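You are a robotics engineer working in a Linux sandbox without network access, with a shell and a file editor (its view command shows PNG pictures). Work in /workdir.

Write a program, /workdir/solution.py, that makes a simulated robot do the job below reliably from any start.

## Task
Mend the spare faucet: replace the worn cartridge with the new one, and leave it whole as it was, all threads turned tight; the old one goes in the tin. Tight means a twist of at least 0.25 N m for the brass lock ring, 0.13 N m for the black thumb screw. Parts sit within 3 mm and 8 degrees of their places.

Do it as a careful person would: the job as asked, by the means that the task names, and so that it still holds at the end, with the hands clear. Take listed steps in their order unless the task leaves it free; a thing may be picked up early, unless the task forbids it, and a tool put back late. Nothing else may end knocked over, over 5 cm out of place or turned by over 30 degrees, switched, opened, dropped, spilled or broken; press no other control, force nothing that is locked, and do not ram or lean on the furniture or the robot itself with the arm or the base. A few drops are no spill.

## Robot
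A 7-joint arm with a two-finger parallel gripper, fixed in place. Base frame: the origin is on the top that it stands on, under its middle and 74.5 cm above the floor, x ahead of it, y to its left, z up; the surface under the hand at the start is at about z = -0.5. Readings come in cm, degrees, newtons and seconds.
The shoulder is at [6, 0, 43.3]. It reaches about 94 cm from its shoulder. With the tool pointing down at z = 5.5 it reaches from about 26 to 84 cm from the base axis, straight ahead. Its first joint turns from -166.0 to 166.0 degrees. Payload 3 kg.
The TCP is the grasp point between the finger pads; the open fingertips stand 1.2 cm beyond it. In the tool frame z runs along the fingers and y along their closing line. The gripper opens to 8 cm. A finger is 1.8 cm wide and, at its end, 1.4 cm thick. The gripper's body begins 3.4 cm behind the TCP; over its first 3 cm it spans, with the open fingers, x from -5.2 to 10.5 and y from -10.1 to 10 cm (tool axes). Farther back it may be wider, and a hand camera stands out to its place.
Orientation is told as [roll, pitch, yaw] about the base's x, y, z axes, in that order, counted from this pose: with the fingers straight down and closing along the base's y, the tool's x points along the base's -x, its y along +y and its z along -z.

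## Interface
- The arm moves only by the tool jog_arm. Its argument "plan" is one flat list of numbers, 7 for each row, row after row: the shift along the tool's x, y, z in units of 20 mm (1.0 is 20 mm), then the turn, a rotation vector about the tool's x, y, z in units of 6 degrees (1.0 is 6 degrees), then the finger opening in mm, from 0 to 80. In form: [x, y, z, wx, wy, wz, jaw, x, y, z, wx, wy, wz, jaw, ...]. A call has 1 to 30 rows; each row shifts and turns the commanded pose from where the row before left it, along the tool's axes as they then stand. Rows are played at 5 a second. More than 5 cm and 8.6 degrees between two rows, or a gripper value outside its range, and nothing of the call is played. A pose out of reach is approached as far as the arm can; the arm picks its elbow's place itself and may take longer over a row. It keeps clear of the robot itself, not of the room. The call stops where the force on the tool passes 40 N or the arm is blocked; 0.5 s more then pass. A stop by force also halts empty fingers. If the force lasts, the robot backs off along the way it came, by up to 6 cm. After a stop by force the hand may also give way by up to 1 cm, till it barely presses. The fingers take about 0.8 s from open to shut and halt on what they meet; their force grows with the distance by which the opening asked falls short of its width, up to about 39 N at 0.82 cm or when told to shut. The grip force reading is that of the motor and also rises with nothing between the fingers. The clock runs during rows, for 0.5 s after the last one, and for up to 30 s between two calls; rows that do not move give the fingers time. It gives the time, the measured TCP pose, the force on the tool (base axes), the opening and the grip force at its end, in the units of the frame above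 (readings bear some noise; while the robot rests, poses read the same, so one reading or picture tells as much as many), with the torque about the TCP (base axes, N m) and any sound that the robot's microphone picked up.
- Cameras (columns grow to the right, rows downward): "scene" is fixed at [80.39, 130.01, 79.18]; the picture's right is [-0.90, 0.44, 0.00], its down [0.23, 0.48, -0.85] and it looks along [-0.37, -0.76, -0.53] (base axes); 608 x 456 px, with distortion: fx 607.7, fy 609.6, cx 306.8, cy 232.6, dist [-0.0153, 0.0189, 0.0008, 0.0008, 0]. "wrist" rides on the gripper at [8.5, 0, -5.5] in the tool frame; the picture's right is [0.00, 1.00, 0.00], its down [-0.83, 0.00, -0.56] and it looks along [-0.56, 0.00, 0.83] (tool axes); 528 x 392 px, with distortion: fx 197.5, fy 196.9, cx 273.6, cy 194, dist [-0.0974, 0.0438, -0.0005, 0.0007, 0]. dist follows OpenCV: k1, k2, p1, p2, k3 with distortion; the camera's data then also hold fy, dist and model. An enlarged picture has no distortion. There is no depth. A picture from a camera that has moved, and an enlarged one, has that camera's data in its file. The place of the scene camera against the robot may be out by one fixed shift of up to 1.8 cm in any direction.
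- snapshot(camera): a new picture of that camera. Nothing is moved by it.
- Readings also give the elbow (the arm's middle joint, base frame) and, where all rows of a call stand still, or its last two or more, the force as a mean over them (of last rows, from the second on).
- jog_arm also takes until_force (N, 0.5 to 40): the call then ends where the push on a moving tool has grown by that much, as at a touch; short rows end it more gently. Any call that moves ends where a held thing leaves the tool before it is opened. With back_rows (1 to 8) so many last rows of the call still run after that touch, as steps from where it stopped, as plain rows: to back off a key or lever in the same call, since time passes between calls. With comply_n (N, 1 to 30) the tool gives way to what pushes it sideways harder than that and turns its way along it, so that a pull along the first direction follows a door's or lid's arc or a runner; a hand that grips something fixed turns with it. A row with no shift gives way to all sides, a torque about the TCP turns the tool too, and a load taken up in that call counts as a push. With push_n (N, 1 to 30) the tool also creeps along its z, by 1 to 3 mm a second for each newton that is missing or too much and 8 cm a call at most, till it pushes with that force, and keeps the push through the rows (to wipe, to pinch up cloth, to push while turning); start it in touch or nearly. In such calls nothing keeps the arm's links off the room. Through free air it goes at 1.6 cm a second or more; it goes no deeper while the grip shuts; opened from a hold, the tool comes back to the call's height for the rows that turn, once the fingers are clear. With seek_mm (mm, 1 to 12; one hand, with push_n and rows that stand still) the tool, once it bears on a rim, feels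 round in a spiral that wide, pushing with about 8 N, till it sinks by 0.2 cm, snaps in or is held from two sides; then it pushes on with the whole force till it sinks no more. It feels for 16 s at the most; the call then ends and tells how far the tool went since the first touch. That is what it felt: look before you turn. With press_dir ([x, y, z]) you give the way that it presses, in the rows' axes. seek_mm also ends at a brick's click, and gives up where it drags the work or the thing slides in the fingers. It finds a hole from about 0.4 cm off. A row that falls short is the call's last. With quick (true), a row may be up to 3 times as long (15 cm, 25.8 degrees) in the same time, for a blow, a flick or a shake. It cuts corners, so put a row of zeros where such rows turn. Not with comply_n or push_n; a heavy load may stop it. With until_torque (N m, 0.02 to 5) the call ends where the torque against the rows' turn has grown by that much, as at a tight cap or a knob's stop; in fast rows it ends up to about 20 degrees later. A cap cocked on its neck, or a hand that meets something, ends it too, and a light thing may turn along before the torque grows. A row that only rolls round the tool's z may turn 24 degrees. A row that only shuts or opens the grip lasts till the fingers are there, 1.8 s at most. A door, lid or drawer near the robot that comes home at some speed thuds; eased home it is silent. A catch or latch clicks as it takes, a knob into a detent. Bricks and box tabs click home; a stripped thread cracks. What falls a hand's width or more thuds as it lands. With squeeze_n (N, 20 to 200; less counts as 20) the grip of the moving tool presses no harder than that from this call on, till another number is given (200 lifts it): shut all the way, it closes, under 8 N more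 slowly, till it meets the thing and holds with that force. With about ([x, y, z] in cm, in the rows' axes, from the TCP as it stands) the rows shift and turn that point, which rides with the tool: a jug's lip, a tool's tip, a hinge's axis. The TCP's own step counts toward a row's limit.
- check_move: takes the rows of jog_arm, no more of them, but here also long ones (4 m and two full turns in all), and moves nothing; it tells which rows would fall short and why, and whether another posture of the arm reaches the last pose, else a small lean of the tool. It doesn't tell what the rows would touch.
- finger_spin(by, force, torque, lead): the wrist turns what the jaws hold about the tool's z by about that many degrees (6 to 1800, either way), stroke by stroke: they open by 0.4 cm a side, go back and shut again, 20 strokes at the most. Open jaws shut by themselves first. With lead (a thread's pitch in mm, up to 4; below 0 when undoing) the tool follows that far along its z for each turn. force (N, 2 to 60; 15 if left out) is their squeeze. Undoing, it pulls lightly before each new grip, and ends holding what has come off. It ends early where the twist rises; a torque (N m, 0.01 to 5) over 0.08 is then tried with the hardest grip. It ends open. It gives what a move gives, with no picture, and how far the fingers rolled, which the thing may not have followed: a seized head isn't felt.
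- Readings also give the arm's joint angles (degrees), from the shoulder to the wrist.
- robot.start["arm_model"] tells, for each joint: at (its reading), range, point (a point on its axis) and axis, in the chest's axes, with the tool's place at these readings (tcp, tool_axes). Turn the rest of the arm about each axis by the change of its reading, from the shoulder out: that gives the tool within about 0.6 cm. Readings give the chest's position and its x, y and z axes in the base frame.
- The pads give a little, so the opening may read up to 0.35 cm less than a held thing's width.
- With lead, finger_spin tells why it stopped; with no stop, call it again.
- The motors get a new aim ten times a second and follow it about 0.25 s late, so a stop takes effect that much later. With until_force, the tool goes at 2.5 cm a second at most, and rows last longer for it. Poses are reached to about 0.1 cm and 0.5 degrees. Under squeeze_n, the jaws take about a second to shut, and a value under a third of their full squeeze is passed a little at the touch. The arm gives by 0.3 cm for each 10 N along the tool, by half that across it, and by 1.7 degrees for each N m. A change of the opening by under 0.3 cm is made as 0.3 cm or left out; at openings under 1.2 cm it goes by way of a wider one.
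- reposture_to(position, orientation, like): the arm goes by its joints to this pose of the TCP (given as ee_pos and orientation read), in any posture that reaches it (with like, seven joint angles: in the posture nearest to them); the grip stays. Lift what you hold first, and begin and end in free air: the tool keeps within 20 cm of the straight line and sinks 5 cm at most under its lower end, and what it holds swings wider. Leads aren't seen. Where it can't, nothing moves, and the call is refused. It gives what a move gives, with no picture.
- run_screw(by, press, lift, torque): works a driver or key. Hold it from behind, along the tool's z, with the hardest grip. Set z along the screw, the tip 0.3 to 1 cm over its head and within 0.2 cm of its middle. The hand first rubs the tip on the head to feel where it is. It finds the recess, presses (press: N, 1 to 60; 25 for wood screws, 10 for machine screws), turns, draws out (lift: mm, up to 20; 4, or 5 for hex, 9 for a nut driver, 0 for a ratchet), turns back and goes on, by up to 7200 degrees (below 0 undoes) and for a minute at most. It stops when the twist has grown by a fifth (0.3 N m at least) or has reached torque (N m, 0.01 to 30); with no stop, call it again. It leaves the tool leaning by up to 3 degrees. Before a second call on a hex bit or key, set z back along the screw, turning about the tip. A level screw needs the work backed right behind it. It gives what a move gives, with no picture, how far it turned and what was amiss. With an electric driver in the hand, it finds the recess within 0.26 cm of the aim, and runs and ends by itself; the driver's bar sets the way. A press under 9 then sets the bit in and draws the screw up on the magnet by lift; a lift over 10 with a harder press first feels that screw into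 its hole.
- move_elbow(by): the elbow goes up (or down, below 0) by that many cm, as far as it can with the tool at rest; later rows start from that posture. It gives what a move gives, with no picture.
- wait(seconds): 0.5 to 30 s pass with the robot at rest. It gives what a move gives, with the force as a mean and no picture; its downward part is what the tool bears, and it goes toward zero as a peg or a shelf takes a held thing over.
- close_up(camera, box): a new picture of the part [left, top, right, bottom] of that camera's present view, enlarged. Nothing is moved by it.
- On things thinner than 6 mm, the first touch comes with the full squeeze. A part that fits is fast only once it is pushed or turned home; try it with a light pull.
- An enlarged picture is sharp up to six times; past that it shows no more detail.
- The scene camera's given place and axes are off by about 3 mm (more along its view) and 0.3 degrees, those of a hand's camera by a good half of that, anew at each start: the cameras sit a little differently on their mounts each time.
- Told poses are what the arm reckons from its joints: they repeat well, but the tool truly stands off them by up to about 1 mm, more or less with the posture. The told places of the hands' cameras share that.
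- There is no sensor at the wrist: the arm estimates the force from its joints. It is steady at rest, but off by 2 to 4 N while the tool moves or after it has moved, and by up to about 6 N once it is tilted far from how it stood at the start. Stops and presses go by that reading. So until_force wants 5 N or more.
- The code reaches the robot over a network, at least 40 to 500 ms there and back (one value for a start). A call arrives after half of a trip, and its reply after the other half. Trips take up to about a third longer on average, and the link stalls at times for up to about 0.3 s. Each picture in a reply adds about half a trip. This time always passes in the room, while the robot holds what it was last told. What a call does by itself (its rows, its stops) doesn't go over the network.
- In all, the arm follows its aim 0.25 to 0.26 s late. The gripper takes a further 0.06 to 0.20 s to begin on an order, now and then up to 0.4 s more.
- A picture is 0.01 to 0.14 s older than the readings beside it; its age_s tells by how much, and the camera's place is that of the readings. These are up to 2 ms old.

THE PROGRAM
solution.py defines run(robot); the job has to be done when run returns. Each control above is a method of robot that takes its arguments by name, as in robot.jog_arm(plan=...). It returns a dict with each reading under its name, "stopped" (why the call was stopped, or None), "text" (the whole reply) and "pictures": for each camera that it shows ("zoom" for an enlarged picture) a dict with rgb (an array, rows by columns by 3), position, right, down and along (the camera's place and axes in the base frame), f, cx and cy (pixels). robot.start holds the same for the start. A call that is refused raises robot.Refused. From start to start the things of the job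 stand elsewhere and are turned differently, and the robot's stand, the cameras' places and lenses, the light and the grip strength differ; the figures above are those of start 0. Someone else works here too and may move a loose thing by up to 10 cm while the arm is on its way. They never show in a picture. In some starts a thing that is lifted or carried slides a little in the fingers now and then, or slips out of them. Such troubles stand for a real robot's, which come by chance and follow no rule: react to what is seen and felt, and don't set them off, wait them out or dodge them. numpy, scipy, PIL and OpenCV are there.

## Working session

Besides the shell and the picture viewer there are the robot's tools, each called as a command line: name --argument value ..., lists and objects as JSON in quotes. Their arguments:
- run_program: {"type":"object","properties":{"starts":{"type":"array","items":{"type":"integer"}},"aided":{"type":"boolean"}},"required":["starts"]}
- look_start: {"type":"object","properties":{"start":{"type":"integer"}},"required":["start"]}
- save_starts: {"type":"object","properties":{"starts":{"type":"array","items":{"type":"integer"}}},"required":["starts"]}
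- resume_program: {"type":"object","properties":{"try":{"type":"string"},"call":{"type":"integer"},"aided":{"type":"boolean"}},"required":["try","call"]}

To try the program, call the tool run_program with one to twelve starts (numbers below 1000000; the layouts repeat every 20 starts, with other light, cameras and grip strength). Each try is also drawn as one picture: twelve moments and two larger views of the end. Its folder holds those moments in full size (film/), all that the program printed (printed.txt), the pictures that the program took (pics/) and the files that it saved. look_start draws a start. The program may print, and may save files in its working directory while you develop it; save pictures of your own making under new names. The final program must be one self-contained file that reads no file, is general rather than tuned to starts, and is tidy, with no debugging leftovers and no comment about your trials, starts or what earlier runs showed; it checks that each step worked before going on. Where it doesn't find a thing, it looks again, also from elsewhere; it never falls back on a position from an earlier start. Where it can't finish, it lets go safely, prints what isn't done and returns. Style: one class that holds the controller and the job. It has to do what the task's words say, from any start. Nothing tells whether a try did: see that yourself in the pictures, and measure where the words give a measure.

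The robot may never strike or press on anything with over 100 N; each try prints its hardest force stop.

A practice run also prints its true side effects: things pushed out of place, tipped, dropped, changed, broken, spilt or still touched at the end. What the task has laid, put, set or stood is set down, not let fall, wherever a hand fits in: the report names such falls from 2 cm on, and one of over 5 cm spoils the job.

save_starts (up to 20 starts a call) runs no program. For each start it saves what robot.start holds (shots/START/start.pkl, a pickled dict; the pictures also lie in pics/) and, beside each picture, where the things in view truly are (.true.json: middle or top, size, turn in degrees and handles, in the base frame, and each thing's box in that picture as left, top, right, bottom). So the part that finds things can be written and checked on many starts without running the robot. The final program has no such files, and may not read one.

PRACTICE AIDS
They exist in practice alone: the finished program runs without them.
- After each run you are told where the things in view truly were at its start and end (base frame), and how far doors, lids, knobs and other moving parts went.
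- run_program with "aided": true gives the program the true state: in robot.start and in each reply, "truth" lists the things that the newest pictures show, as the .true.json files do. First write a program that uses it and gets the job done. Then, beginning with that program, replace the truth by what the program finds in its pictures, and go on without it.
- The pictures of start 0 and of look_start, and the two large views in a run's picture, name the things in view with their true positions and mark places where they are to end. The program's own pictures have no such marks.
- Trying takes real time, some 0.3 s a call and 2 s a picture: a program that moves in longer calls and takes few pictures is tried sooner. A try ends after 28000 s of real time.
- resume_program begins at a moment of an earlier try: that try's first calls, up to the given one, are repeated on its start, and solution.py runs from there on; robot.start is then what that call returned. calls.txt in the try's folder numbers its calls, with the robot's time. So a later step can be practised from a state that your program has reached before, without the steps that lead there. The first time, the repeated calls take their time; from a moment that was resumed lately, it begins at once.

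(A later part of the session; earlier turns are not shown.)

```bash
cd /workdir && wc -l dev/main.py && sed -n 1,480p dev/main.py
```

```text
1292 dev/main.py
"""Mends the spare faucet: strips it, puts the worn cartridge in the tin and rebuilds it round the new one.

Lengths are in cm and angles in degrees; poses are 4 x 4 matrices. Things are modelled as convex solids,
which are matched to the edges and colours of wrist pictures and kept clear of in moves.
"""
from contextlib import suppress
from itertools import product
from types import SimpleNamespace

import cv2
import numpy as np
from numpy.linalg import inv, norm
from scipy import ndimage
from scipy.spatial.transform import Rotation

# Kinds of marks on a solid: two kinds of edge, then the colours of faces. EVEN is like its surroundings.
CREASE, OUTLINE, PLAIN, BLACK, WHITE, BRASS, BLUE, RED, CHROME, GREEN, EVEN = range(11)

# Per part, at the nominal size: what carries it and how high; how far above that seat it first meets
# its counterpart, and how far above it is clear; its width and the height of the fingertips in a grip;
# the turns between equal grips and between equal seats; the fingertips' opening, height and force in
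# a press on its top.
PARTS = {name: SimpleNamespace(**dict(zip(
    ('carrier', 'seat', 'entry', 'clear', 'width', 'tips', 'grips', 'seats', 'straddle', 'top', 'push'), row)))
    for name, row in {
        'worn': ('faucet', 6.20, 3.3, 5.1, 0.94, 5.50, 90, 90, 2.8, 4.08, 26),
        'new': ('faucet', 6.20, 3.3, 5.1, 0.94, 5.50, 90, 90, 2.8, 4.08, 26),
        'ring': ('faucet', 9.14, 1.3, 5.4, 4.48, 0.40, 10, 20, 2.8, 1.72, 8),
        'dome': ('faucet', 8.94, 2.0, 5.6, 5.11, 0.55, 10, 20, 2.4, 2.81, 26),
        'lever': ('faucet', 11.93, 1.5, 2.7, 3.62, 0.40, 360, 360, 2.8, 2.02, 10),
        'screw': ('lever', 0.73, 1.3, 2.7, 1.99, 1.50, 20, 20, 0.6, 2.38, 8)}.items()}

# Per part: the tilts at which it may be left on the board, best first; from those below 90 it rights itself.
TILTS = {'worn': (0, 8, 90), 'ring': (0, 15, 30, 45, 90, 105, 180), 'lever': (0, 15, 30, 45, 58, 70, 180),
         'new': (0, 8, 90), 'dome': (0, 15, 30, 45, 90, 105, 180), 'screw': (90, 105, 180)}

# Per thread: its pitch and its length in turns; the twist that counts as tight and the twist not to pass.
THREADS = {'ring': SimpleNamespace(pitch=0.15, turns=3.2, tight=0.3, ample=0.42),
           'screw': SimpleNamespace(pitch=0.07, turns=4.3, tight=0.15, ample=0.35)}
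FASTENERS = {'lever': 'screw', 'ring': 'ring'}
RUNNING_TWIST = 0.3  # N m; much more would turn the whole faucet

TIP = 1.2           # from the TCP to the fingertips
PLAY = 1.3          # how much wider than a part the fingers open
BOARD_THICKNESS = 0.85
TIN_RIM, TIN_FLOOR = 2.7, 0.4
FAIR_MATCH, GOOD_MATCH, SURE_MATCH = 0.33, 0.41, 0.48
SHOULDER = np.array([6.0, 0.0])
FINGERS_DOWN = np.diag([-1.0, 1.0, -1.0, 1.0])
GRID = np.stack(np.meshgrid(np.arange(-40, 100, 0.5), np.arange(-100, 100, 0.5)), -1)


# ---------------------------------------------------------------- poses

def shift(x=0.0, y=0.0, z=0.0):
    pose = np.eye(4)
    pose[:3, 3] = x, y, z
    return pose


def turn(x=0.0, y=0.0, z=0.0):
    pose = np.eye(4)
    pose[:3, :3] = cv2.Rodrigues(np.radians([x, y, z]))[0]
    return pose


def nudge(by):
    return shift(*by[:3]) @ turn(*by[3:6])


def scaling(factor):
    return np.diag([factor, factor, factor, 1.0])


def apply(pose, points):
    return points @ np.swapaxes(pose[..., :3, :3], -1, -2) + pose[..., None, :3, 3]


def unit(vectors):
    return vectors / np.maximum(norm(vectors, axis=-1, keepdims=True), 1e-9)


def rotvec(pose):
    return Rotation.from_matrix(pose[:3, :3]).as_rotvec(degrees=True)


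def heading(pose):
    return np.degrees(np.arctan2(pose[1, 0] - pose[0, 1], pose[0, 0] + pose[1, 1]))


def spacing(first, second):
    """Horizontal distance between two poses."""
    return norm(first[:2, 3] - second[:2, 3])


def tilt(pose):
    return np.degrees(np.arccos(np.clip(pose[2, 2], -1, 1)))


def radius(pose):
    return norm(pose[:2, 3] - SHOULDER)


def outward(pose):
    return unit(pose[:2, 3] - SHOULDER)


def within_radii(pose, least, most):
    """The pose, shifted toward or away from the shoulder until it lies between two radii."""
    return shift(*outward(pose) * (np.clip(radius(pose), least, most) - radius(pose))) @ pose


def within_reach(pose):
    return within_radii(pose, np.interp(pose[2, 3], [7, 12, 17], [25, 29, 31]), 78)


def easy_heading(pose):
    """The tool's heading at which the last joint is in the middle of its range."""
    return np.degrees(np.arctan2(*outward(pose)[::-1])) + 45


def wrist_turn(pose):
    return (heading(pose @ FINGERS_DOWN) - easy_heading(pose) + 180) % 360 - 180


def strain(pose):
    """The cost of a tool pose to the wrist, which bends little toward the base; infinite beyond its range."""
    x, y = outward(pose)
    bend = 1.3 * (radius(pose) - 44) + 1.2 * pose[2, 3] - 86 * pose[:2, 2] @ [x, y]
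    cramp = 90 * abs(pose[:2, 2] @ [-y, x]) - bend
    if pose[2, 2] > -0.3 or abs(pose[2, 1]) > 0.75 or cramp > 32 or abs(wrist_turn(pose)) > 150:
        return np.inf
    return (wrist_turn(pose) / 70) ** 2 + 10 * abs(pose[2, 1]) + max(0, cramp - 12) / 3


def over(pose, height, wrist):
    """A tool pose with the fingers down, at some height over a pose."""
    place = shift(*pose[:2, 3], pose[2, 3] + height)
    return place @ turn(z=easy_heading(place) + wrist) @ FINGERS_DOWN


def between(start, goal, step, angle=8.0):
    """Tool poses along a straight line, turning the way round that the wrist allows."""
    first, last = (easy_heading(pose) + wrist_turn(pose) for pose in (start, goal))
    lean = rotvec(inv(start) @ turn(z=first - last) @ goal)
    way = goal[:3, 3] - start[:3, 3]
    count = int(max(norm(way) / step, (norm(lean) + abs(last - first)) / angle)) + 1
    poses = []
    for share in np.arange(1, count + 1) / count:
        poses.append(turn(z=share * (last - first)) @ start @ turn(*share * lean))
        poses[-1][:3, 3] = start[:3, 3] + share * way
    return poses


# ---------------------------------------------------------------- solids

def loft(lower, upper, side=PLAIN, cap=PLAIN, sole=PLAIN):
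    """The convex solid between two outlines: its face planes, and marks on its edges and coloured faces.

    A mark is a row of position, direction, the normals of the faces on either side, and kind.
    """
    lower, upper = np.array(lower, float), np.array(upper, float)
    along = np.roll(lower, -1, 0) - lower
    walls = unit(np.cross(along, upper - lower))
    axis = np.tile(unit(np.cross(along[0], along[1])), (len(walls), 1))
    marks = []

    def strew(starts, ends, lefts, rights, kind, pitch):
        for start, end, left, right in zip(starts, ends, lefts, rights):
            count = max(1, round(norm(end - start) / pitch))
            for share in (np.arange(count) + 0.5) / count:
                marks.append([*(start + share * (end - start)), *unit(end - start), *left, *right, kind])

    for rim, facing in ((lower, -axis), (upper, axis)):
        strew(rim, np.roll(rim, -1, 0), walls, facing, CREASE, 0.3)
    strew(lower, upper, walls, np.roll(walls, 1, 0), CREASE if len(walls) == 4 else OUTLINE, 0.3)
    few = slice(None, None, 1 if len(walls) == 4 else 2)
    if side != PLAIN:
        feet, heads = ((rim + np.roll(rim, -1, 0))[few] / 2 for rim in (lower, upper))
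        strew(feet, heads, walls[few], walls[few], side, 0.6)
    for rim, facing, colour in ((lower, -axis, sole), (upper, axis, cap)):
        if colour != PLAIN:
            inner = 0.8 * rim[few] + 0.2 * rim.mean(0)
            strew(inner, np.roll(inner, -1, 0), facing, facing, colour, 0.6)
    normals = np.vstack([walls, -axis[0], axis[0]])
    offsets = (normals * np.vstack([lower, lower[0], upper[0]])).sum(1)
    return SimpleNamespace(normals=normals, offsets=offsets, marks=np.array(marks))


def rod(z0, z1, r0, r1=None, **colours):
    angles = np.linspace(0, 2 * np.pi, max(12, round(20 * r0)), endpoint=False)
    return loft(*([(r * np.cos(a), r * np.sin(a), z) for a in angles] for z, r in ((z0, r0), (z1, r1 or r0))),
                **colours)


def box(x0, x1, y0, y1, z0, z1, rise=0.0, **colours):
    return loft(*([(x0, y0, z), (x1, y0, z + rise), (x1, y1, z + rise), (x0, y1, z)] for z in (z0, z1)), **colours)


def moved(solids, pose):
    """Solids carried to a pose, which may also scale them."""
    size = norm(pose[:3, 0])
    rotation = pose[:3, :3].T / size
    carried = []
    for solid in solids:
        normals = solid.normals @ rotation
        directions = (solid.marks[:, 3:12].reshape(-1, 3) @ rotation).reshape(-1, 9)
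        carried.append(SimpleNamespace(normals=normals, offsets=solid.offsets * size + normals @ pose[:3, 3],
                                       marks=np.c_[apply(pose, solid.marks[:, :3]), directions, solid.marks[:, 12]]))
    return carried


def skin(solids, stride=1):
    return np.vstack([solid.marks[::stride, :3] for solid in solids])


def distance(points, solids):
    """A lower bound of the distance from each set of points to the solids."""
    return np.min([(points @ solid.normals.T - solid.offsets).max(-1).min(-1) for solid in solids], 0)


def faucet_solids(scale):
    """The shapes of the faucet and its parts, each standing on its origin; spout and handle point along x."""
    def cartridge(foot, shell):
        return [rod(0.64, 1.92, 1.65, side=foot), rod(1.92, 4.14, 1.65, side=shell, cap=shell),
                rod(4.14, 5.49, 1.15, side=shell, cap=shell), box(-0.46, 0.46, -0.46, 0.46, 5.49, 7.21, side=BRASS),
                rod(7.01, 7.21, 0.225), box(-0.1, 0.1, -0.1, 0.1, 0, 0.1)]

    shapes = {
        'faucet': [box(-5.2, 5.2, -5.71, 5.71, 0, 1.28, cap=BLACK), rod(1.28, 1.6, 2.83), rod(1.6, 8.96, 2.57),
                   rod(8.96, 10.07, 1.87, side=BRASS), box(2.2, 11.22, -1.24, 1.24, 4.85, 5.1, 1.55, cap=CHROME)],
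        'worn': cartridge(PLAIN, BRASS),
        'new': cartridge(BLUE, WHITE),
        'ring': [rod(0, 1.82, 2.16, side=BRASS, cap=BRASS, sole=BRASS), rod(1.3, 1.82, 1.22), rod(0, 0.5, 1.9)],
        'dome': [rod(0, 2.03, 2.57, side=CHROME, sole=CHROME), rod(2.03, 2.84, 2.57, 1.62, side=CHROME),
                 rod(2.3, 2.84, 1.29), rod(0, 0.5, 2.35)],
        'lever': [rod(0.06, 1.87, 1.81, side=CHROME, sole=CHROME), rod(1.87, 2.02, 1.81, 1.71, cap=CHROME),
                  box(1.5, 8.3, -0.91, 0.91, 1.43, 1.82, 0.77, cap=CHROME, sole=CHROME),
                  box(7.23, 7.81, 0.16, 0.74, 2.28, 2.48, 0.065, cap=BLUE),
                  box(7.23, 7.81, -0.74, -0.16, 2.28, 2.48, 0.065, cap=RED), box(-0.5, 0.5, -0.5, 0.5, 0.06, 0.5)],
        'screw': [rod(0, 1.33, 0.2), rod(1.33, 2.15, 1.04, side=BLACK, sole=BLACK),
                  rod(2.15, 2.33, 1.04, 0.9, cap=BLACK)]}
    return {name: moved(solids, scaling(scale)) for name, solids in shapes.items()}


def attitudes(name):
    """Rotations, about 30 degrees apart, that cover the ways in which a part can lie."""
    if name == 'lever':
        return [turn(z=yaw) @ turn(x=roll) for yaw, roll in product(range(0, 360, 30), repeat=2)]
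    return [turn(z=yaw) @ turn(y=pitch) for pitch in range(0, 181, 30)
            for yaw in range(0, 360, {0: 120, 30: 45, 150: 45, 180: 120}.get(pitch, 30))]


def resting(solids, attitude):
    """The pose of a shape that lies in some attitude on a level top, centred on the origin."""
    points = apply(attitude, skin(solids))
    return shift(*-(points.min(0) + points.max(0))[:2] / 2, -points[:, 2].min()) @ attitude


def top_grasps(name, scale):
    """Tool poses for gripping a part from its top, in its own frame, their costs and the part's width there."""
    part = PARTS[name]
    goals, costs = [], []
    for lean in (0, 10, -10, 20, -20, 30, -30, 38, -38, 45, -45, 52, -52):
        tips = part.tips * scale + (0.2 if name == 'screw' else 0.9) * abs(np.sin(np.radians(lean)))
        for skew in (0, 25, -25) if name == 'lever' else (0,):
            for yaw in range(skew, 360 + skew, part.grips):
                goals.append(shift(z=tips) @ turn(z=yaw) @ turn(y=lean) @ shift(z=TIP) @ FINGERS_DOWN)
                costs.append(abs(lean) / 5 + abs(skew) / 8)
    return goals, costs, part.width * scale


def spare_grasps(name, scale, pose, ground):
    """The same for shifting a part however it lies: the lever by its handle, the others across their bodies."""
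    if name == 'lever':
        roll, width = (90, 0.39) if abs(pose[2, 1]) > 0.7 else (0, 2.0)
        holds = [shift(7 * scale, 0, 2.25 * scale) @ turn(x=roll) @ turn(z=yaw) for yaw in (0, 180)]
    else:
        height, width = {'ring': (0.55, 4.48), 'dome': (1.0, 5.11), 'screw': (1.8, 1.99)}.get(name, (2.8, 3.3))
        holds = [shift(z=height * scale) @ turn(z=yaw) for yaw in range(0, 360, 15)]
    goals = [hold @ turn(y=lean) @ shift(z=TIP / 2) @ FINGERS_DOWN for hold in holds for lean in range(0, 360, 5)]
    lifts = [ground + 0.15 - apply(pose @ goal, np.array([[-0.9, 0, TIP], [0.9, 0, TIP]]))[:, 2].min() for goal in goals]
    return ([shift(*pose[2, :3] * max(lift, 0)) @ goal for goal, lift in zip(goals, lifts)],
            [goal[:3, 2] @ [25 * (name == 'lever'), 0, 50] for goal in goals], width * scale)


PALM = [box(-3.2, 3.2, -10.2, 10.2, -16, -3.4), box(-5.3, 0, -2.5, 2.5, -11, -4.2), box(0, 10, -1, 1, -11, -6),
        *moved([box(-1.3, 1.3, -2.2, 2.2, -3, 0)], shift(8.5, 0, -5.5) @ turn(y=-34)), box(-5, 5, -5, 5, -33, -10)]
PALM_IN_VIEW = [box(-2, 2, -10.2, 10.2, -11, -3.65)]
FINGER = [box(-0.9, 0.9, 0, 1.4, -1, TIP), box(-1, 1, 0.6, 3, -3.4, -1)]
STAND = [box(-21, 14.7, -14.7, 21.2, -2, 10.2), box(-10, 15, -10, 10, 10, 52)]


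def finger_solids(opening):
    return moved(FINGER, shift(y=opening / 2)) + moved(FINGER, turn(z=180) @ shift(y=opening / 2))


# ---------------------------------------------------------------- pictures

def camera_pose(picture):
    return np.vstack([np.transpose([picture[key] for key in ('right', 'down', 'along', 'position')]), [0, 0, 0, 1]])


def colour_maps(rgb):
    hue, saturation, value = cv2.split(cv2.cvtColor(rgb, cv2.COLOR_RGB2HSV))
    green = (hue > 85) & (hue < 185) & (saturation > 0.08) & (value > 0.06)
    if green.any():
        green &= saturation > 0.45 * np.percentile(saturation[green], 75)
    maps = np.zeros((EVEN + 1, *hue.shape), bool)
    maps[BLACK] = (value < 0.45) & (saturation * value < 0.08) & ~green
    maps[WHITE] = (value > 0.2) & (saturation < 0.3) & ~green
    maps[BRASS] = (hue > 15) & (hue < 80) & (saturation > 0.3)
    maps[BLUE] = (hue > 190) & (hue < 240) & (saturation > 0.35)
    maps[RED] = ((hue > 335) | (hue < 18)) & (saturation > 0.3) & (saturation * value > 0.08)
    maps[CHROME], maps[GREEN] = ~green & ~(maps[BRASS] & (saturation > 0.45)), green
    maps[EVEN] = norm(rgb - cv2.medianBlur(np.uint8(255 * rgb), 31) / 255, axis=-1) < 0.12
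    return maps


def edge_strength(slopes, across):
    """How clearly, from 0 to 1, the picture changes in the given directions and not along them."""
    x, y = across[..., :1], across[..., 1:]
    strength = norm(slopes[0] * x + slopes[1] * y, axis=-1) - 1.5 * norm(slopes[1] * x - slopes[0] * y, axis=-1)
    return np.maximum(strength, 0) / (np.maximum(strength, 0) + 0.012)


def edge_distances(slopes):
    """For eight directions, the distance from each pixel to the nearest edge across that direction."""
    rows, columns = np.indices(slopes[0].shape[:2], np.float32)
    maps = []
    for angle in np.arange(8) * np.pi / 8:
        x, y = across = np.float32([np.cos(angle), np.sin(angle)])
        strength = edge_strength(slopes, across)
        beside = np.maximum(cv2.remap(strength, columns + x, rows + y, cv2.INTER_LINEAR),
                            cv2.remap(strength, columns - x, rows - y, cv2.INTER_LINEAR))
        maps.append(cv2.distanceTransform(np.uint8((strength < beside) | (strength < 0.4)), cv2.DIST_L2, 3))
    return np.minimum(maps, 999)


def tint_of(grey_pixels):
    grey = np.median(np.float32(grey_pixels).reshape(-1, 3), 0) + 1
    return grey / grey.mean()


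def study(picture, mount_error, tint, screens):
    """An undistorted picture as a view: its camera, edges and colours, and the solids that hide things in it."""
    rgb = cv2.GaussianBlur(np.float32(picture['rgb']) / 255, (0, 0), 0.9)
    slopes = [cv2.Sobel(np.sqrt(rgb + 0.03), cv2.CV_32F, *order) / 8 for order in ((1, 0), (0, 1))]
    return SimpleNamespace(camera=camera_pose(picture) @ mount_error, focal=picture['f'],
                           centre=np.array([picture['cx'], picture['cy']]), size=np.array(rgb.shape[1::-1]),
                           slopes=slopes, distances=edge_distances(slopes), screens=screens,
                           colours=colour_maps(np.minimum(rgb / tint, 1 / tint.max())))


def project(view, points):
    return points[..., :2] / np.maximum(points[..., 2:], 0.1) * view.focal + view.centre


def pixel_indices(view, points):
    """Rows and columns of points in the camera's frame, and which of them lie within the picture."""
    pixels = project(view, points).round().astype(int)
    within = ((pixels >= 0) & (pixels < view.size)).all(-1)
    return pixels[..., 1] * within, pixels[..., 0] * within, within


def hidden(points, eye, solids):
    """Which points the solids hide from the eye."""
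    found = np.zeros(len(points), bool)
    for solid in solids:
        outside = points @ solid.normals.T - solid.offsets + 0.03
        leaving = (eye - points) @ solid.normals.T
        crossing = -outside / np.where(leaving == 0, 1e-9, leaving)
        found |= np.where(leaving < 0, crossing, 0).max(1) < np.where(leaving >= 0, crossing, 1).min(1)
    return found


def facing(view, solids, pose, most=2000):
    """Marks of a shape on the side that the camera sees; glossy faces that do not look up mirror the board."""
    eye = (inv(pose) @ view.camera)[:3, 3]
    marks = np.vstack([solid.marks for solid in solids])
    marks = marks[~np.isin(marks[:, 12], (BLACK, CHROME)) | (marks[:, 6:9] @ pose[2, :3] > 0.5)]
    left, right = ((unit(eye - marks[:, :3]) * marks[:, i:i + 3]).sum(1) > 0.25 * (marks[:, 12] > OUTLINE)
                   for i in (6, 9))
    marks = marks[np.where(marks[:, 12] == OUTLINE, left ^ right, left | right)]
    marks = marks[::len(marks) // most + 1]
    return marks[~hidden(marks[:, :3], eye, solids)]


def visible(view, solids, pose, most=2000):
    marks = facing(view, solids, pose, most)
    return marks[~hidden(apply(pose, marks[:, :3]), view.camera[:3, 3], view.screens)]


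def trace(view, pose, marks):
    """Pixels of marks, the directions across their edges, and which lie within the picture."""
    seen = inv(view.camera) @ pose
    pixels = project(view, apply(seen, marks[:, :3]))
    along = unit(project(view, apply(seen, marks[:, :3] + 0.01 * marks[:, 3:6])) - pixels)
    return pixels, along[:, ::-1] * [1, -1], ((pixels > 2) & (pixels < view.size - 3)).all(1)


def nearest_edges(view, pixels, across, spread):
    """How far across each mark the likeliest edge lies, and how well it fits."""
    steps = np.arange(-2.5 * spread - 2, 2.5 * spread + 2, 0.5)
    probes = np.float32(pixels[:, None] + steps[:, None] * across[:, None])
    slopes = [cv2.remap(slope, probes, None, cv2.INTER_CUBIC) for slope in view.slopes]
    strength = edge_strength(slopes, across[:, None])
    weights = strength * (strength == ndimage.maximum_filter1d(strength, 5)) * np.exp(-0.5 * (steps / spread) ** 2)
    return weights ** 3 @ steps / ((weights ** 3).sum(1) + 1e-9), weights.max(1)


def rough_match(view, poses, marks, blur):
    """Quick scores of many poses of a shape, whose edges may be off by some pixels."""
    kinds = marks[:, 12].astype(int)
    across = trace(view, poses[0], marks)[1]
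    ways = np.round(np.arctan2(across[:, 1], across[:, 0]) * 8 / np.pi).astype(int) % 8
    rows, columns, within = pixel_indices(view, apply(inv(view.camera) @ poses, marks[:, :3]))

    def mean(values, chosen):
        return np.where(within, values, 0.4)[:, chosen].sum(1) / max(chosen.sum(), 1)

    edges = mean(np.exp(-0.5 * (view.distances[ways, rows, columns] / blur) ** 2), kinds <= OUTLINE)
    return edges * (0.3 + 0.7 * mean(view.colours[kinds, rows, columns], kinds > OUTLINE))


def match(view, solids, pose):
    """How well, from 0 to 1, the edges and colours of a view agree with a shape at a pose."""
    marks = visible(view, solids, pose)
    kinds = marks[:, 12].astype(int)
    pixels, across, within = trace(view, pose, marks)
    edge, face = within & (kinds <= OUTLINE), within & (kinds > OUTLINE)
    if edge.sum() < 15 or not face.any() or within.mean() < 0.5:
        return 0.0
    columns, rows = pixels[face].round().astype(int).T
    weights = nearest_edges(view, pixels[edge], across[edge], 1.5)[1]
    exposure = min(1.4 * len(marks) / len(facing(view, solids, pose)), 1)
    return exposure * weights.sum() / (len(weights) + 5) * (0.3 + 0.7 * view.colours[kinds[face], rows, columns].mean())


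def polish(sights, place, found, slack, spreads):
    """Improve the parameters of the pose place(view, parameters) by drawing marks onto edges in some views."""
    for spread in spreads:
        rows, gaps = [np.diag(1 / slack)], [-found / slack]
        for view, marks in sights:
            pixels, across, within = trace(view, place(view, found), marks)
            edge = within & (marks[:, 12] <= OUTLINE)
            if edge.any():
                offsets, weights = nearest_edges(view, pixels[edge], across[edge], spread)
                weights = np.sqrt(weights) / (1.5 * spread)
                poses = inv(view.camera) @ [place(view, found + step) for step in 1e-4 * np.eye(len(slack))]
                motion = project(view, apply(poses, marks[edge, :3])) - pixels[edge]
                rows.append(((motion * across[edge]).sum(-1) * 1e4 * weights).T)
                gaps.append(offsets * weights)
        found = found + np.linalg.lstsq(np.vstack(rows), np.concatenate(gaps), rcond=None)[0]
    return found


def shortlist(views, solids, guesses, scatter, pivot, blur):
    """Of many random poses near some guesses, those that roughly fit best: score, pivot, nudge and the rest."""
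    draws = np.random.default_rng(0).uniform(-1, 1, (min(4000, 100000 // len(guesses)), 6)) * scatter
    draws[0] = 0
    nudges = np.array([nudge(draw) for draw in draws])
    found = []
    for guess in guesses:
        outer = shift(*apply(guess, skin(solids)).mean(0)) if pivot is None else pivot
        inner = inv(outer) @ guess
        scores = sum(rough_match(view, outer @ nudges @ inner, facing(view, solids, guess, 1500 // blur), blur)
                     for view in views)
        found += [(scores[i], outer, draws[i], inner) for i in np.argsort(-scores)[:23 // len(guesses) + 1]]
    return sorted(found, key=lambda entry: -entry[0])


def locate(views, solids, guesses, scatter, pivot=None):
    """The best score and pose of a shape near some guesses; the worst of several views counts half.

    scatter tells how far it may be shifted along and turned about the axes of the pivot; without a
    pivot, these are the base's axes through the shape's middle.
    """
    scatter = slack = np.maximum(scatter, 1e-3)
    for count, blur in ((24, 10), (10, 5)) if len(guesses) > 1 else ():
```

```bash
cd /workdir && sed -n 480,900p dev/main.py
```

```text
    for count, blur in ((24, 10), (10, 5)) if len(guesses) > 1 else ():
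        best = shortlist(views, solids, guesses, scatter, pivot, blur)[:count]
        guesses, scatter = [outer @ nudge(by) @ inner for _, outer, by, inner in best], 0.45 * scatter
    found = shortlist(views, solids, guesses, scatter, pivot, 3)
    for count, spreads in ((24, (5, 4, 3, 2, 1.5)), (3, (2, 1.5, 1.5, 1.5))):
        best, found = sorted(found, key=lambda entry: -entry[0])[:count], []
        for _, outer, by, inner in best:
            sights = [(view, visible(view, solids, outer @ nudge(by) @ inner)) for view in views]
            by = polish(sights, lambda _, by: outer @ nudge(by) @ inner, by, slack / 2, spreads)
            scores = sorted(match(view, solids, outer @ nudge(by) @ inner) for view in views)
            found.append((np.mean(scores + scores[1:]), outer, by, inner))
    score, outer, by, inner = max(found, key=lambda entry: entry[0])
    return score, outer @ nudge(by) @ inner


def locate_loose(views, name, solids, guesses, scatter):
    """The same for a part that may lie any way: upright if that fits as well, a round one with its y axis level."""
    score, pose = locate(views, solids, guesses, scatter)
    middle = shift(*skin(solids).mean(0))
    upright = shift(*(pose @ middle)[:3, 3]) @ turn(z=heading(pose)) @ inv(middle)
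    rival = locate(views, solids, [upright], [0.5, 0.5, 1, 0, 0, 10])
    if tilt(pose) > 30 and name != 'lever':
        pose = pose @ turn(z=np.degrees(np.arctan2(-pose[2, 1], -pose[2, 0])))
    return rival if rival[0] > 0.94 * score else (score, pose)


def chart(view, height):
    """For each colour, a map of the grid at some height: 1 where the view shows it, -1 another, 0 nothing."""
    points = np.insert(GRID.reshape(-1, 2), 2, height, 1)
    rows, columns, shown = pixel_indices(view, apply(inv(view.camera), points))
    shown[shown] = ~hidden(points[shown], view.camera[:3, 3], view.screens)
    return (shown * (2 * view.colours[:, rows, columns] - 1)).reshape(-1, *GRID.shape[:2])


def cell(pose):
    """The row and column of the grid under a pose."""
    return tuple(np.int32((pose[:2, 3] - GRID[0, 0]) / (GRID[1, 1] - GRID[0, 0]))[::-1])


def patches(mask):
    """The grid points of each connected patch of a map, largest first, without specks and threads."""
    labels, count = ndimage.label(ndimage.binary_opening(mask, np.ones((2, 2))))
    return sorted((GRID[labels == label + 1] for label in range(count)), key=len, reverse=True)


def rectangle(points, height):
    """The pose, with x along the short side, and the half sizes of the least rectangle round some points."""
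    centre, sizes, angle = cv2.minAreaRect(np.float32(points))
    return shift(*centre, height) @ turn(z=angle + 90 * (sizes[0] > sizes[1])), np.sort(sizes) / 2


def inside(points, frame, half_sizes):
    """Which level points lie in a rectangle."""
    return (abs((points - frame[:2, 3]) @ frame[:2, :2]) < half_sizes).all(-1)


class FaucetMender:
    """The arm's controller, its knowledge of where things are, and the job."""

    def __init__(self, robot):
        self.robot = robot
        self.troubles = RuntimeError, LookupError, robot.Refused
        self.setbacks, self.dice = 0, np.random.default_rng(0)
        self.state = self.tool = None
        self.read(robot.start)
        self.aim, self.opening = self.tool, 8.0
        self.lens = robot.start['pictures']['wrist']
        self.mount, self.mount_error = inv(self.tool) @ camera_pose(self.lens), np.eye(4)
        self.view, self.tints = None, []
        self.floor, self.scale, self.solids = 0.4, 1.0, faucet_solids(1.0)
        self.furniture = list(STAND)
        self.board, self.board_size, self.tin_size = np.eye(4), np.full(2, np.inf), np.zeros(2)
        # Each thing's carrier and its pose on that; chains of carriers end in 'room', 'hand' or 'lost'.
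        self.places = {name: (part.carrier, shift(z=part.seat)) for name, part in PARTS.items()}
        self.places.update({name: ('lost', np.eye(4)) for name in ('faucet', 'tin', 'new')})
        self.threaded = set(THREADS)

    # ------------------------------------------------------------ where things are

    def chain(self, name):
        """A thing and all that carry it."""
        return [name, *self.chain(self.places[name][0])] if name in self.places else [name]

    def pose(self, name):
        if name not in self.places:
            return self.tool if name == 'hand' else np.eye(4)
        carrier, relative = self.places[name]
        return self.pose(carrier) @ relative

    def note(self, name, carrier, pose=None):
        self.places[name] = carrier, inv(self.pose(carrier)) @ (self.pose(name) if pose is None else pose)

    def held(self):
        return next((name for name, (carrier, _) in self.places.items() if carrier == 'hand'), None)

    def seat(self, name):
        return self.pose(PARTS[name].carrier) @ shift(z=PARTS[name].seat * self.scale)

    def height(self, name):
        """How far a part stands above its seat."""
        return self.pose(name)[2, 3] - self.seat(name)[2, 3]

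    def shape(self, name, without=()):
        """The solids of a thing and of what it carries, in its own frame."""
        solids = list(self.solids.get(name, []))
        for load, (carrier, relative) in self.places.items():
            if carrier == name and load not in without:
                solids += moved(self.shape(load, without), relative)
        return solids

    def on_board(self, points, margin=0.0):
        return inside(points, self.board, self.board_size - margin)

    def in_tin(self, point):
        return inside(point, self.pose('tin'), self.tin_size - 1)

    # ------------------------------------------------------------ moving

    def read(self, reply):
        self.state = reply
        self.tool = shift(*reply['ee_pos'])
        self.tool[:3, :3] = Rotation.from_euler('xyz', reply['orientation'], degrees=True).as_matrix()
        self.tool = self.tool @ FINGERS_DOWN

    def rows(self, poses):
        steps = [inv(start) @ goal for start, goal in zip([self.aim, *poses], poses)]
        return [float(value) for step in steps for value in (*step[:3, 3] / 2, *rotvec(step) / 6, 10 * self.opening)]

    def play(self, poses, **options):
        """Lead the commanded pose through some poses; False where a touch or twist ends the move early."""
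        for first in range(0, len(poses), 30):
            chunk = poses[first:first + 30]
            self.read(self.robot.jog_arm(plan=self.rows(chunk), **options))
            reason = self.state['stopped'] or ('out of reach' if 'out of reach' in self.state['text'] else '')
            if "row's line" in reason:
                way = unit((chunk[-1] - self.aim)[:3, 3])
                self.aim = shift(*way * (way @ (self.tool - self.aim)[:3, 3])) @ self.aim
                return False
            self.aim = self.tool if reason or 'seek_mm' in options else chunk[-1]
            if self.held() and ('left the tool' in reason or self.state['width'] < 0.15):
                self.note(self.held(), 'lost')
                raise RuntimeError('a part slipped out of the fingers')
            if 'torque grew' in reason or 'passed its limit' in reason and 'until_force' in options:
                return False
            if reason and 'seek_mm' not in options:
                raise RuntimeError(reason)
        return True

    def go(self, goal, speed=10.0, force=None):
        return self.play(between(self.aim, goal, speed / 5), **({'until_force': force} if force else {}))

    def steer(self, goal, speed, force):
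        """Go to a goal, making up for how far the tool now stands off its commanded pose."""
        return self.go(goal @ inv(self.tool) @ self.aim, speed, force)

    def rise(self, by, speed=8.0, force=None):
        return self.go(shift(z=by) @ self.aim, speed, force)

    def roll(self, angle, speed=75.0, **options):
        """Turn about the tool's axis; positive is clockwise from above."""
        count = int(np.ceil(5 * abs(angle) / speed))
        return self.play([self.aim @ turn(z=angle * (i + 1) / count) for i in range(count)], **options)

    def fingers(self, opening, squeeze=200):
        self.opening = min(opening, 8.0)
        self.play([self.aim], squeeze_n=squeeze)

    def headroom(self, points):
        """The least height of some points over the board, the tin's floor or the bench."""
        ground = TIN_FLOOR * self.in_tin(points[:, :2]) - BOARD_THICKNESS * ~self.on_board(points[:, :2], -0.5)
        return (points[:, 2] - self.floor - ground).min()

    def clearance(self, poses, target=None):
        """The hand's least gap to anything, at each pose; the fingers and their load may touch the target."""
        fingers = finger_solids(self.opening or self.state['width'] + PLAY)
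        loads = [solid.marks[:, :3] for solid in self.shape('hand')]
        front = fingers + [box(*np.c_[load.min(0), load.max(0)].ravel()) for load in loads]
        hand, palm, tips = skin(PALM + front, 4), skin(PALM, 3), skin(fingers)
        things = [(skin(solids, 5), side) for solids, side in
                  ((self.shape('room'), PALM), (self.shape('room', [target]), front)) if solids]
        return np.array([min(distance(apply(pose, hand), self.furniture),
                             self.headroom(apply(pose, palm)), 3 * self.headroom(apply(pose, tips)) + 0.5,
                             *(distance(apply(inv(pose), thing), side) for thing, side in things)) for pose in poses])

    def roomiest(self, poses, target):
        """The first of some tool poses that has ample room, or else the one with the most."""
        return poses[self.clearance(poses, target).clip(max=1).argmax()]

    def reachable(self, stops):
        poses = []
        for start, goal in zip([self.aim, *stops], stops):
            poses += between(start, goal, 30, 60)
        return 'fall short' not in self.robot.check_move(plan=self.rows(poses))['text']

    def route(self, goal, then):
        """The lowest clear way up, across and down to a goal, if the arm can follow it and go on from there."""
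        ends = self.clearance([self.aim, goal]) - 0.2
        needs = min(1.0, ends[0]), min(1.8, *ends), min(1.0, ends[1])
        lowest = max(self.aim[2, 3], goal[2, 3])
        refusals = 0
        for height, slant in product(np.arange(lowest, max(lowest + 1, 30), 2), (0, 0.5, 1)):
            stops = [within_reach(shift(*np.r_[slant * end[:2, 2] / end[2, 2], 1] * (height - end[2, 3])) @ end)
                     for end in (self.aim, goal)] + [goal]
            if all(self.clearance(between(start, end, 1.5)).min() > need
                   for start, end, need in zip([self.aim, *stops], stops, needs)):
                if self.reachable([*stops, *then]):
                    return stops
                refusals += 1
                if refusals == 4:
                    break
        return None

    def centre_elbow(self):
        """Bring the elbow back where it has wandered sideways, in steps so small that the tool hardly stirs."""
        orientation = Rotation.from_matrix((self.aim @ FINGERS_DOWN)[:3, :3]).as_euler('xyz', degrees=True)
        before = np.inf
        while 18 < abs(self.state['joint angles'][2]) < before - 2 and self.clearance([self.aim])[0] > 1:
            joints = np.array(self.state['joint angles'])
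            before = abs(joints[2])
            joints[:3] += np.clip(joints[2], -20, 20) * np.array([1, 0, -1])
            with suppress(self.robot.Refused):
                self.read(self.robot.reposture_to(position=self.aim[:3, 3].tolist(), orientation=orientation.tolist(),
                                                  like=joints.tolist()))

    def travel(self, goal, then=()):
        """Go through free air to a goal; False, without a move, where there is no way."""
        stops = self.route(goal, then)
        if stops is None:
            return False
        self.play([*between(self.aim, stops[0], 2.5), stops[0], *between(*stops[:2], 2.5)])
        self.centre_elbow()
        if not self.go(goal, 2.5, 10):
            raise RuntimeError('something is in the way')
        drift = inv(self.aim) @ self.tool
        self.aim = self.aim @ nudge(0.25 * np.r_[drift[:3, 3], rotvec(drift)])
        return True

    def approach(self, goals, costs, lift, target=None):
        """Hover over the best of some tool poses that is clear and within reach; tell which it is."""
        costs = costs + self.dice.uniform(0, self.setbacks, len(goals)) + [strain(goal) for goal in goals]
        usable = [i for i in np.argsort(costs)[:500] if costs[i] < np.inf]
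        gaps = dict(zip(usable, self.clearance([goals[i] for i in usable], target)))
        for i in sorted((i for i in usable if gaps[i] > 0.3), key=lambda i: costs[i] + 3 * max(0, 1.6 - gaps[i]))[:16]:
            hovers = [shift(z=lift) @ goals[i]] + ([] if self.held() else [goals[i] @ shift(z=-lift)])
            if self.travel(self.roomiest(hovers, target), [shift(z=-0.5) @ goals[i]]):
                return i
        raise LookupError('no clear way within reach')

    # ------------------------------------------------------------ looking

    def look(self, points=None, margin=0.0, sought=None):
        """Take a new wrist view, enlarged round some points or whole; the grey palm in it gives the light's tint."""
        size = np.array(self.lens['rgb'].shape[1::-1])
        middle = half = size / 2
        if points is not None:
            seen = apply(inv(self.tool @ self.mount), points)
            depths = np.maximum(seen[:, 2:], 3)
            rays = np.clip(seen[:, :2] / depths, -1.6, 1.6)
            bend = np.polyval([*self.lens['dist'][1::-1], 1], (rays ** 2).sum(1, keepdims=True))
            pixels = rays * bend * self.lens['f'] + [self.lens['cx'], self.lens['cy']]
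            border = margin * self.lens['f'] / depths
            low, high = np.clip([(pixels - border).min(0), (pixels + border).max(0)], 0, size)
            half = size / 2 * max(*(high - low) / size, 1 / 6)
            middle = np.clip((low + high) / 2, half, size - half)
        frame = [int(round(value)) for value in (*middle - half, *middle + half)]
        picture = self.robot.close_up(camera='wrist', box=frame)['pictures']['zoom']
        if points is None:
            self.tints.append(tint_of(picture['rgb'][-15:]))
        hand = moved(PALM_IN_VIEW + finger_solids(self.state['width']) + self.shape('hand', [sought]), self.tool)
        self.view = study(picture, self.mount_error, np.median(self.tints, 0),
                          hand + self.shape('room', [sought, 'tin']) + self.furniture)
        return self.view

    def look_for(self, name, guesses, scatter):
        return self.look(apply(np.array(guesses), skin(self.shape(name), 5)).reshape(-1, 3), 1 + scatter[0], name)

    def see(self, name, scatter, guesses=None):
        """Look for a thing near its known pose or some guesses; note its pose if it is there."""
        guesses, carrier = guesses or [self.pose(name)], self.places[name][0]
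        score, pose = locate([self.look_for(name, guesses, scatter)], self.shape(name), guesses, scatter,
                             self.tool if carrier == 'hand' else None)
        if score > FAIR_MATCH:
            self.note(name, 'room' if carrier == 'lost' else carrier, pose)
        return score > FAIR_MATCH

    def see_standing(self, name):
        """Look for a thing that should stand or lie where it was."""
        return self.see(name, [1.2, 1.2, 0.02, 0, 0, {'ring': 0, 'dome': 0, 'faucet': 12}.get(name, 25)])

    def see_held(self):
        """Measure how the held part sits in the fingers, where it may have slid."""
        name = self.held()
        spin = 12 if name == 'lever' else 1
        return self.see(name, [0.4, 0.05, 0.5, 1, 7, spin]) or self.see(name, [0.8, 0.1, 1, 2, 25, 2 * spin])

    def lookouts(self, name):
        """Places to look down on: where a thing was last, then the rest of the board."""
        return [self.pose(name), *(self.board @ shift(y=side * self.board_size[1]) for side in (0, 1, -1))]

    def circle(self, place):
        """Bring the camera to three sides in turn, over the point of the board that is nearest to a place."""
        local = np.clip((inv(self.board) @ place)[:2, 3], 9 - self.board_size, self.board_size - 9)
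        for wrist in sorted((-115, 0, 115), reverse=bool(wrist_turn(self.aim) > 0)):
            yield self.travel(over(within_radii(self.board @ shift(*local), 38, 70), 27, wrist))

    def oddities(self):
        """A map: -1 where a new view shows the board, the bench, the faucet's plate or the tin, 1 anything else."""
        maps = chart(self.look(), self.floor + 1.5)
        usual = ((maps[GREEN] > 0) | ndimage.binary_dilation(maps[RED] > 0, np.ones((3, 3)))
                 | (maps[BLACK] > 0) & inside(GRID, self.pose('faucet'), 6.5)
                 | (maps[EVEN] > 0) & ~self.on_board(GRID, 2))
        return abs(maps[GREEN]) * np.where(usual, -1, 1)

    def hunches(self, name):
        """Where a lost part may be, as carrier, guesses and scatter: perched over its seat, or at an odd patch."""
        part, solids = PARTS[name], self.solids[name]
        if 'room' in self.chain(part.carrier):
            perches = [self.seat(name) @ shift(z=height + 1) @ attitude @ shift(z=-1) for attitude in attitudes(name)
                       for height in np.arange(0.5, part.clear, 1.5) if tilt(attitude) < 65]
            yield part.carrier, perches, [0.8, 0.8, 0.9, 16, 16, 16]
        rests = [resting(solids, attitude) for attitude in attitudes(name)]
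        for lookout in self.lookouts(name):
            odd = ndimage.binary_closing(sum(self.oddities() for _ in self.circle(lookout)) > 0, np.ones((3, 3)))
            sites = [rectangle(patch, self.floor + 0.2) for patch in patches(odd) if 5 < len(patch) < 400]
            sites = [site for site in sites if self.on_board(site[0][:2, 3], -15) and 22 < radius(site[0]) < 82]
            sites.sort(key=lambda site: spacing(site[0], lookout) - 40 * self.on_board(site[0][:2, 3]))
            for site, half_sizes in sites[:5]:
                span = max(1.5, abs(half_sizes[1] - np.ptp(skin(solids), axis=0).max() / 2))
                yield 'room', site @ rests, [span, span, 1.1, 16, 16, 16]

    def search(self, name):
        """Find a part however it lies, by close views from three sides."""
        self.note(name, 'lost')
        if 'lost' in self.chain('screw'):
            self.note('screw', 'lost')
        finds = []
        for carrier, guesses, scatter in self.hunches(name):
            views = [self.look_for(name, guesses, scatter) for _ in self.circle(np.mean(guesses, 0))]
            score, pose = locate_loose(views, name, self.solids[name], guesses, scatter)
            if carrier == 'room' or apply(inv(self.seat(name)) @ pose, skin(self.solids[name][:1]))[:, 2].min() > -0.5:
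                finds.append((score, pose, carrier))
                if score > SURE_MATCH:
                    break
        score, pose, carrier = max(finds, key=lambda find: find[0], default=(0, None, None))
        if score < GOOD_MATCH:
            raise RuntimeError(f'the {name} part is nowhere to be seen')
        gap = self.headroom(apply(pose, skin(self.solids[name])))
        self.note(name, carrier, shift(z=-gap) @ pose if gap < 0.6 else pose)
        if name == 'lever' and 'lost' in self.chain('screw'):
            with suppress(RuntimeError):
                self.search('screw')

    def see_faucet(self):
        """Find the faucet at a large black patch on the board, which is its plate."""
        plates = patches(self.on_board(GRID, 1.2) & (chart(self.look(), self.floor + 1)[BLACK] > 0))
        scatter = [4, 4, 0.7 if 'lost' in self.chain('faucet') else 0.02, 0, 0, 16]
        turns = [turn(z=yaw) for yaw in range(0, 360, 30)]
        return any(self.see('faucet', scatter, list(shift(*plate.mean(0), self.floor) @ turns)) for plate in plates[:2])

    def see_tin(self):
        """Find the tin as the large red patch on the board."""
        view = self.look()
        rim, foot = (chart(view, self.floor + height)[RED] for height in (TIN_RIM, TIN_FLOOR))
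        for patch in patches((rim > 0) & (foot >= 0) & self.on_board(GRID, -6))[:1]:
            frame, half_sizes = rectangle(patch, self.floor)
            if 3.2 < half_sizes[0] and half_sizes[1] < 8:
                x, y = self.tin_size = half_sizes
                self.solids['tin'] = [box(-x, x, -y, y, 0, TIN_RIM)]
                self.note('tin', 'room', frame)
                return True
        return False

    def find(self, name):
        """Find anything anew, looking from one place after another."""
        if name in PARTS:
            return self.search(name)
        glance = self.see_tin if name == 'tin' else self.see_faucet
        if not any(glance() for lookout in self.lookouts(name) for _ in self.circle(lookout)):
            raise RuntimeError(f'the {name} is nowhere to be seen')

    def first_views(self):
        """The scene camera's view, then the wrist camera's as the hand turns on the spot."""
        picture = self.robot.snapshot(camera='scene')['pictures']['scene']
        paleness = picture['rgb'].min(-1)
        yield study(picture, np.eye(4), tint_of(picture['rgb'][paleness >= np.percentile(paleness, 70)]), [])
        for wrist in (-45, -135, 45, 135):
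            self.centre_elbow()
            self.go(over(self.aim, 0, wrist))
            yield self.look()

    def find_board(self):
        """Find the green board, go to it level, as there may be shelves overhead, and chart it from above."""
        for view in self.first_views():
            found = patches(chart(view, self.floor)[GREEN] > 0)
            if found and len(found[0]) > 1500:
                break
        else:
            raise RuntimeError('the board is nowhere to be seen')
        middle = within_radii(shift(*found[0].mean(0)), 42, 65)
        self.go(over(middle, max(self.aim[2, 3], 33), -90))
        votes = 0
        for wrist in (-135, -45, 45, 135):
            self.centre_elbow()
            self.go(over(middle, 38, wrist))
            votes += chart(self.look(), self.floor)[GREEN]
        self.board, self.board_size = rectangle((patches(votes > 0) or found)[0], self.floor)

    def calibrate(self):
        """Measure the faucet's pose and size, and the camera's error on its mount, from views all round."""
        sights, rows, eyes = [], [], []
        for height, wrist in ((28, 60), (20, 125), (20, 40), (20, -45), (20, -130), (28, -120)):
            if not (self.travel(over(self.pose('faucet'), self.floor + height - self.pose('faucet')[2, 3], wrist))
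                    and self.see('faucet', [1, 1, 1, 0.3, 0.3, 4])):
                raise RuntimeError('the faucet is not where it was')
            sights.append((self.view, visible(self.view, self.shape('faucet'), self.pose('faucet'))))
            eyes.append(self.view.camera[:3, 3])
            rows.append(np.c_[np.eye(3), -self.tool[:3, :2], eyes[-1] - self.pose('faucet')[:3, 3]])
        *position, x, y, scale = np.linalg.lstsq(np.vstack(rows), np.concatenate(eyes), rcond=None)[0]
        rough = shift(*position) @ turn(z=heading(self.pose('faucet')))

        def mount_error(by):
```

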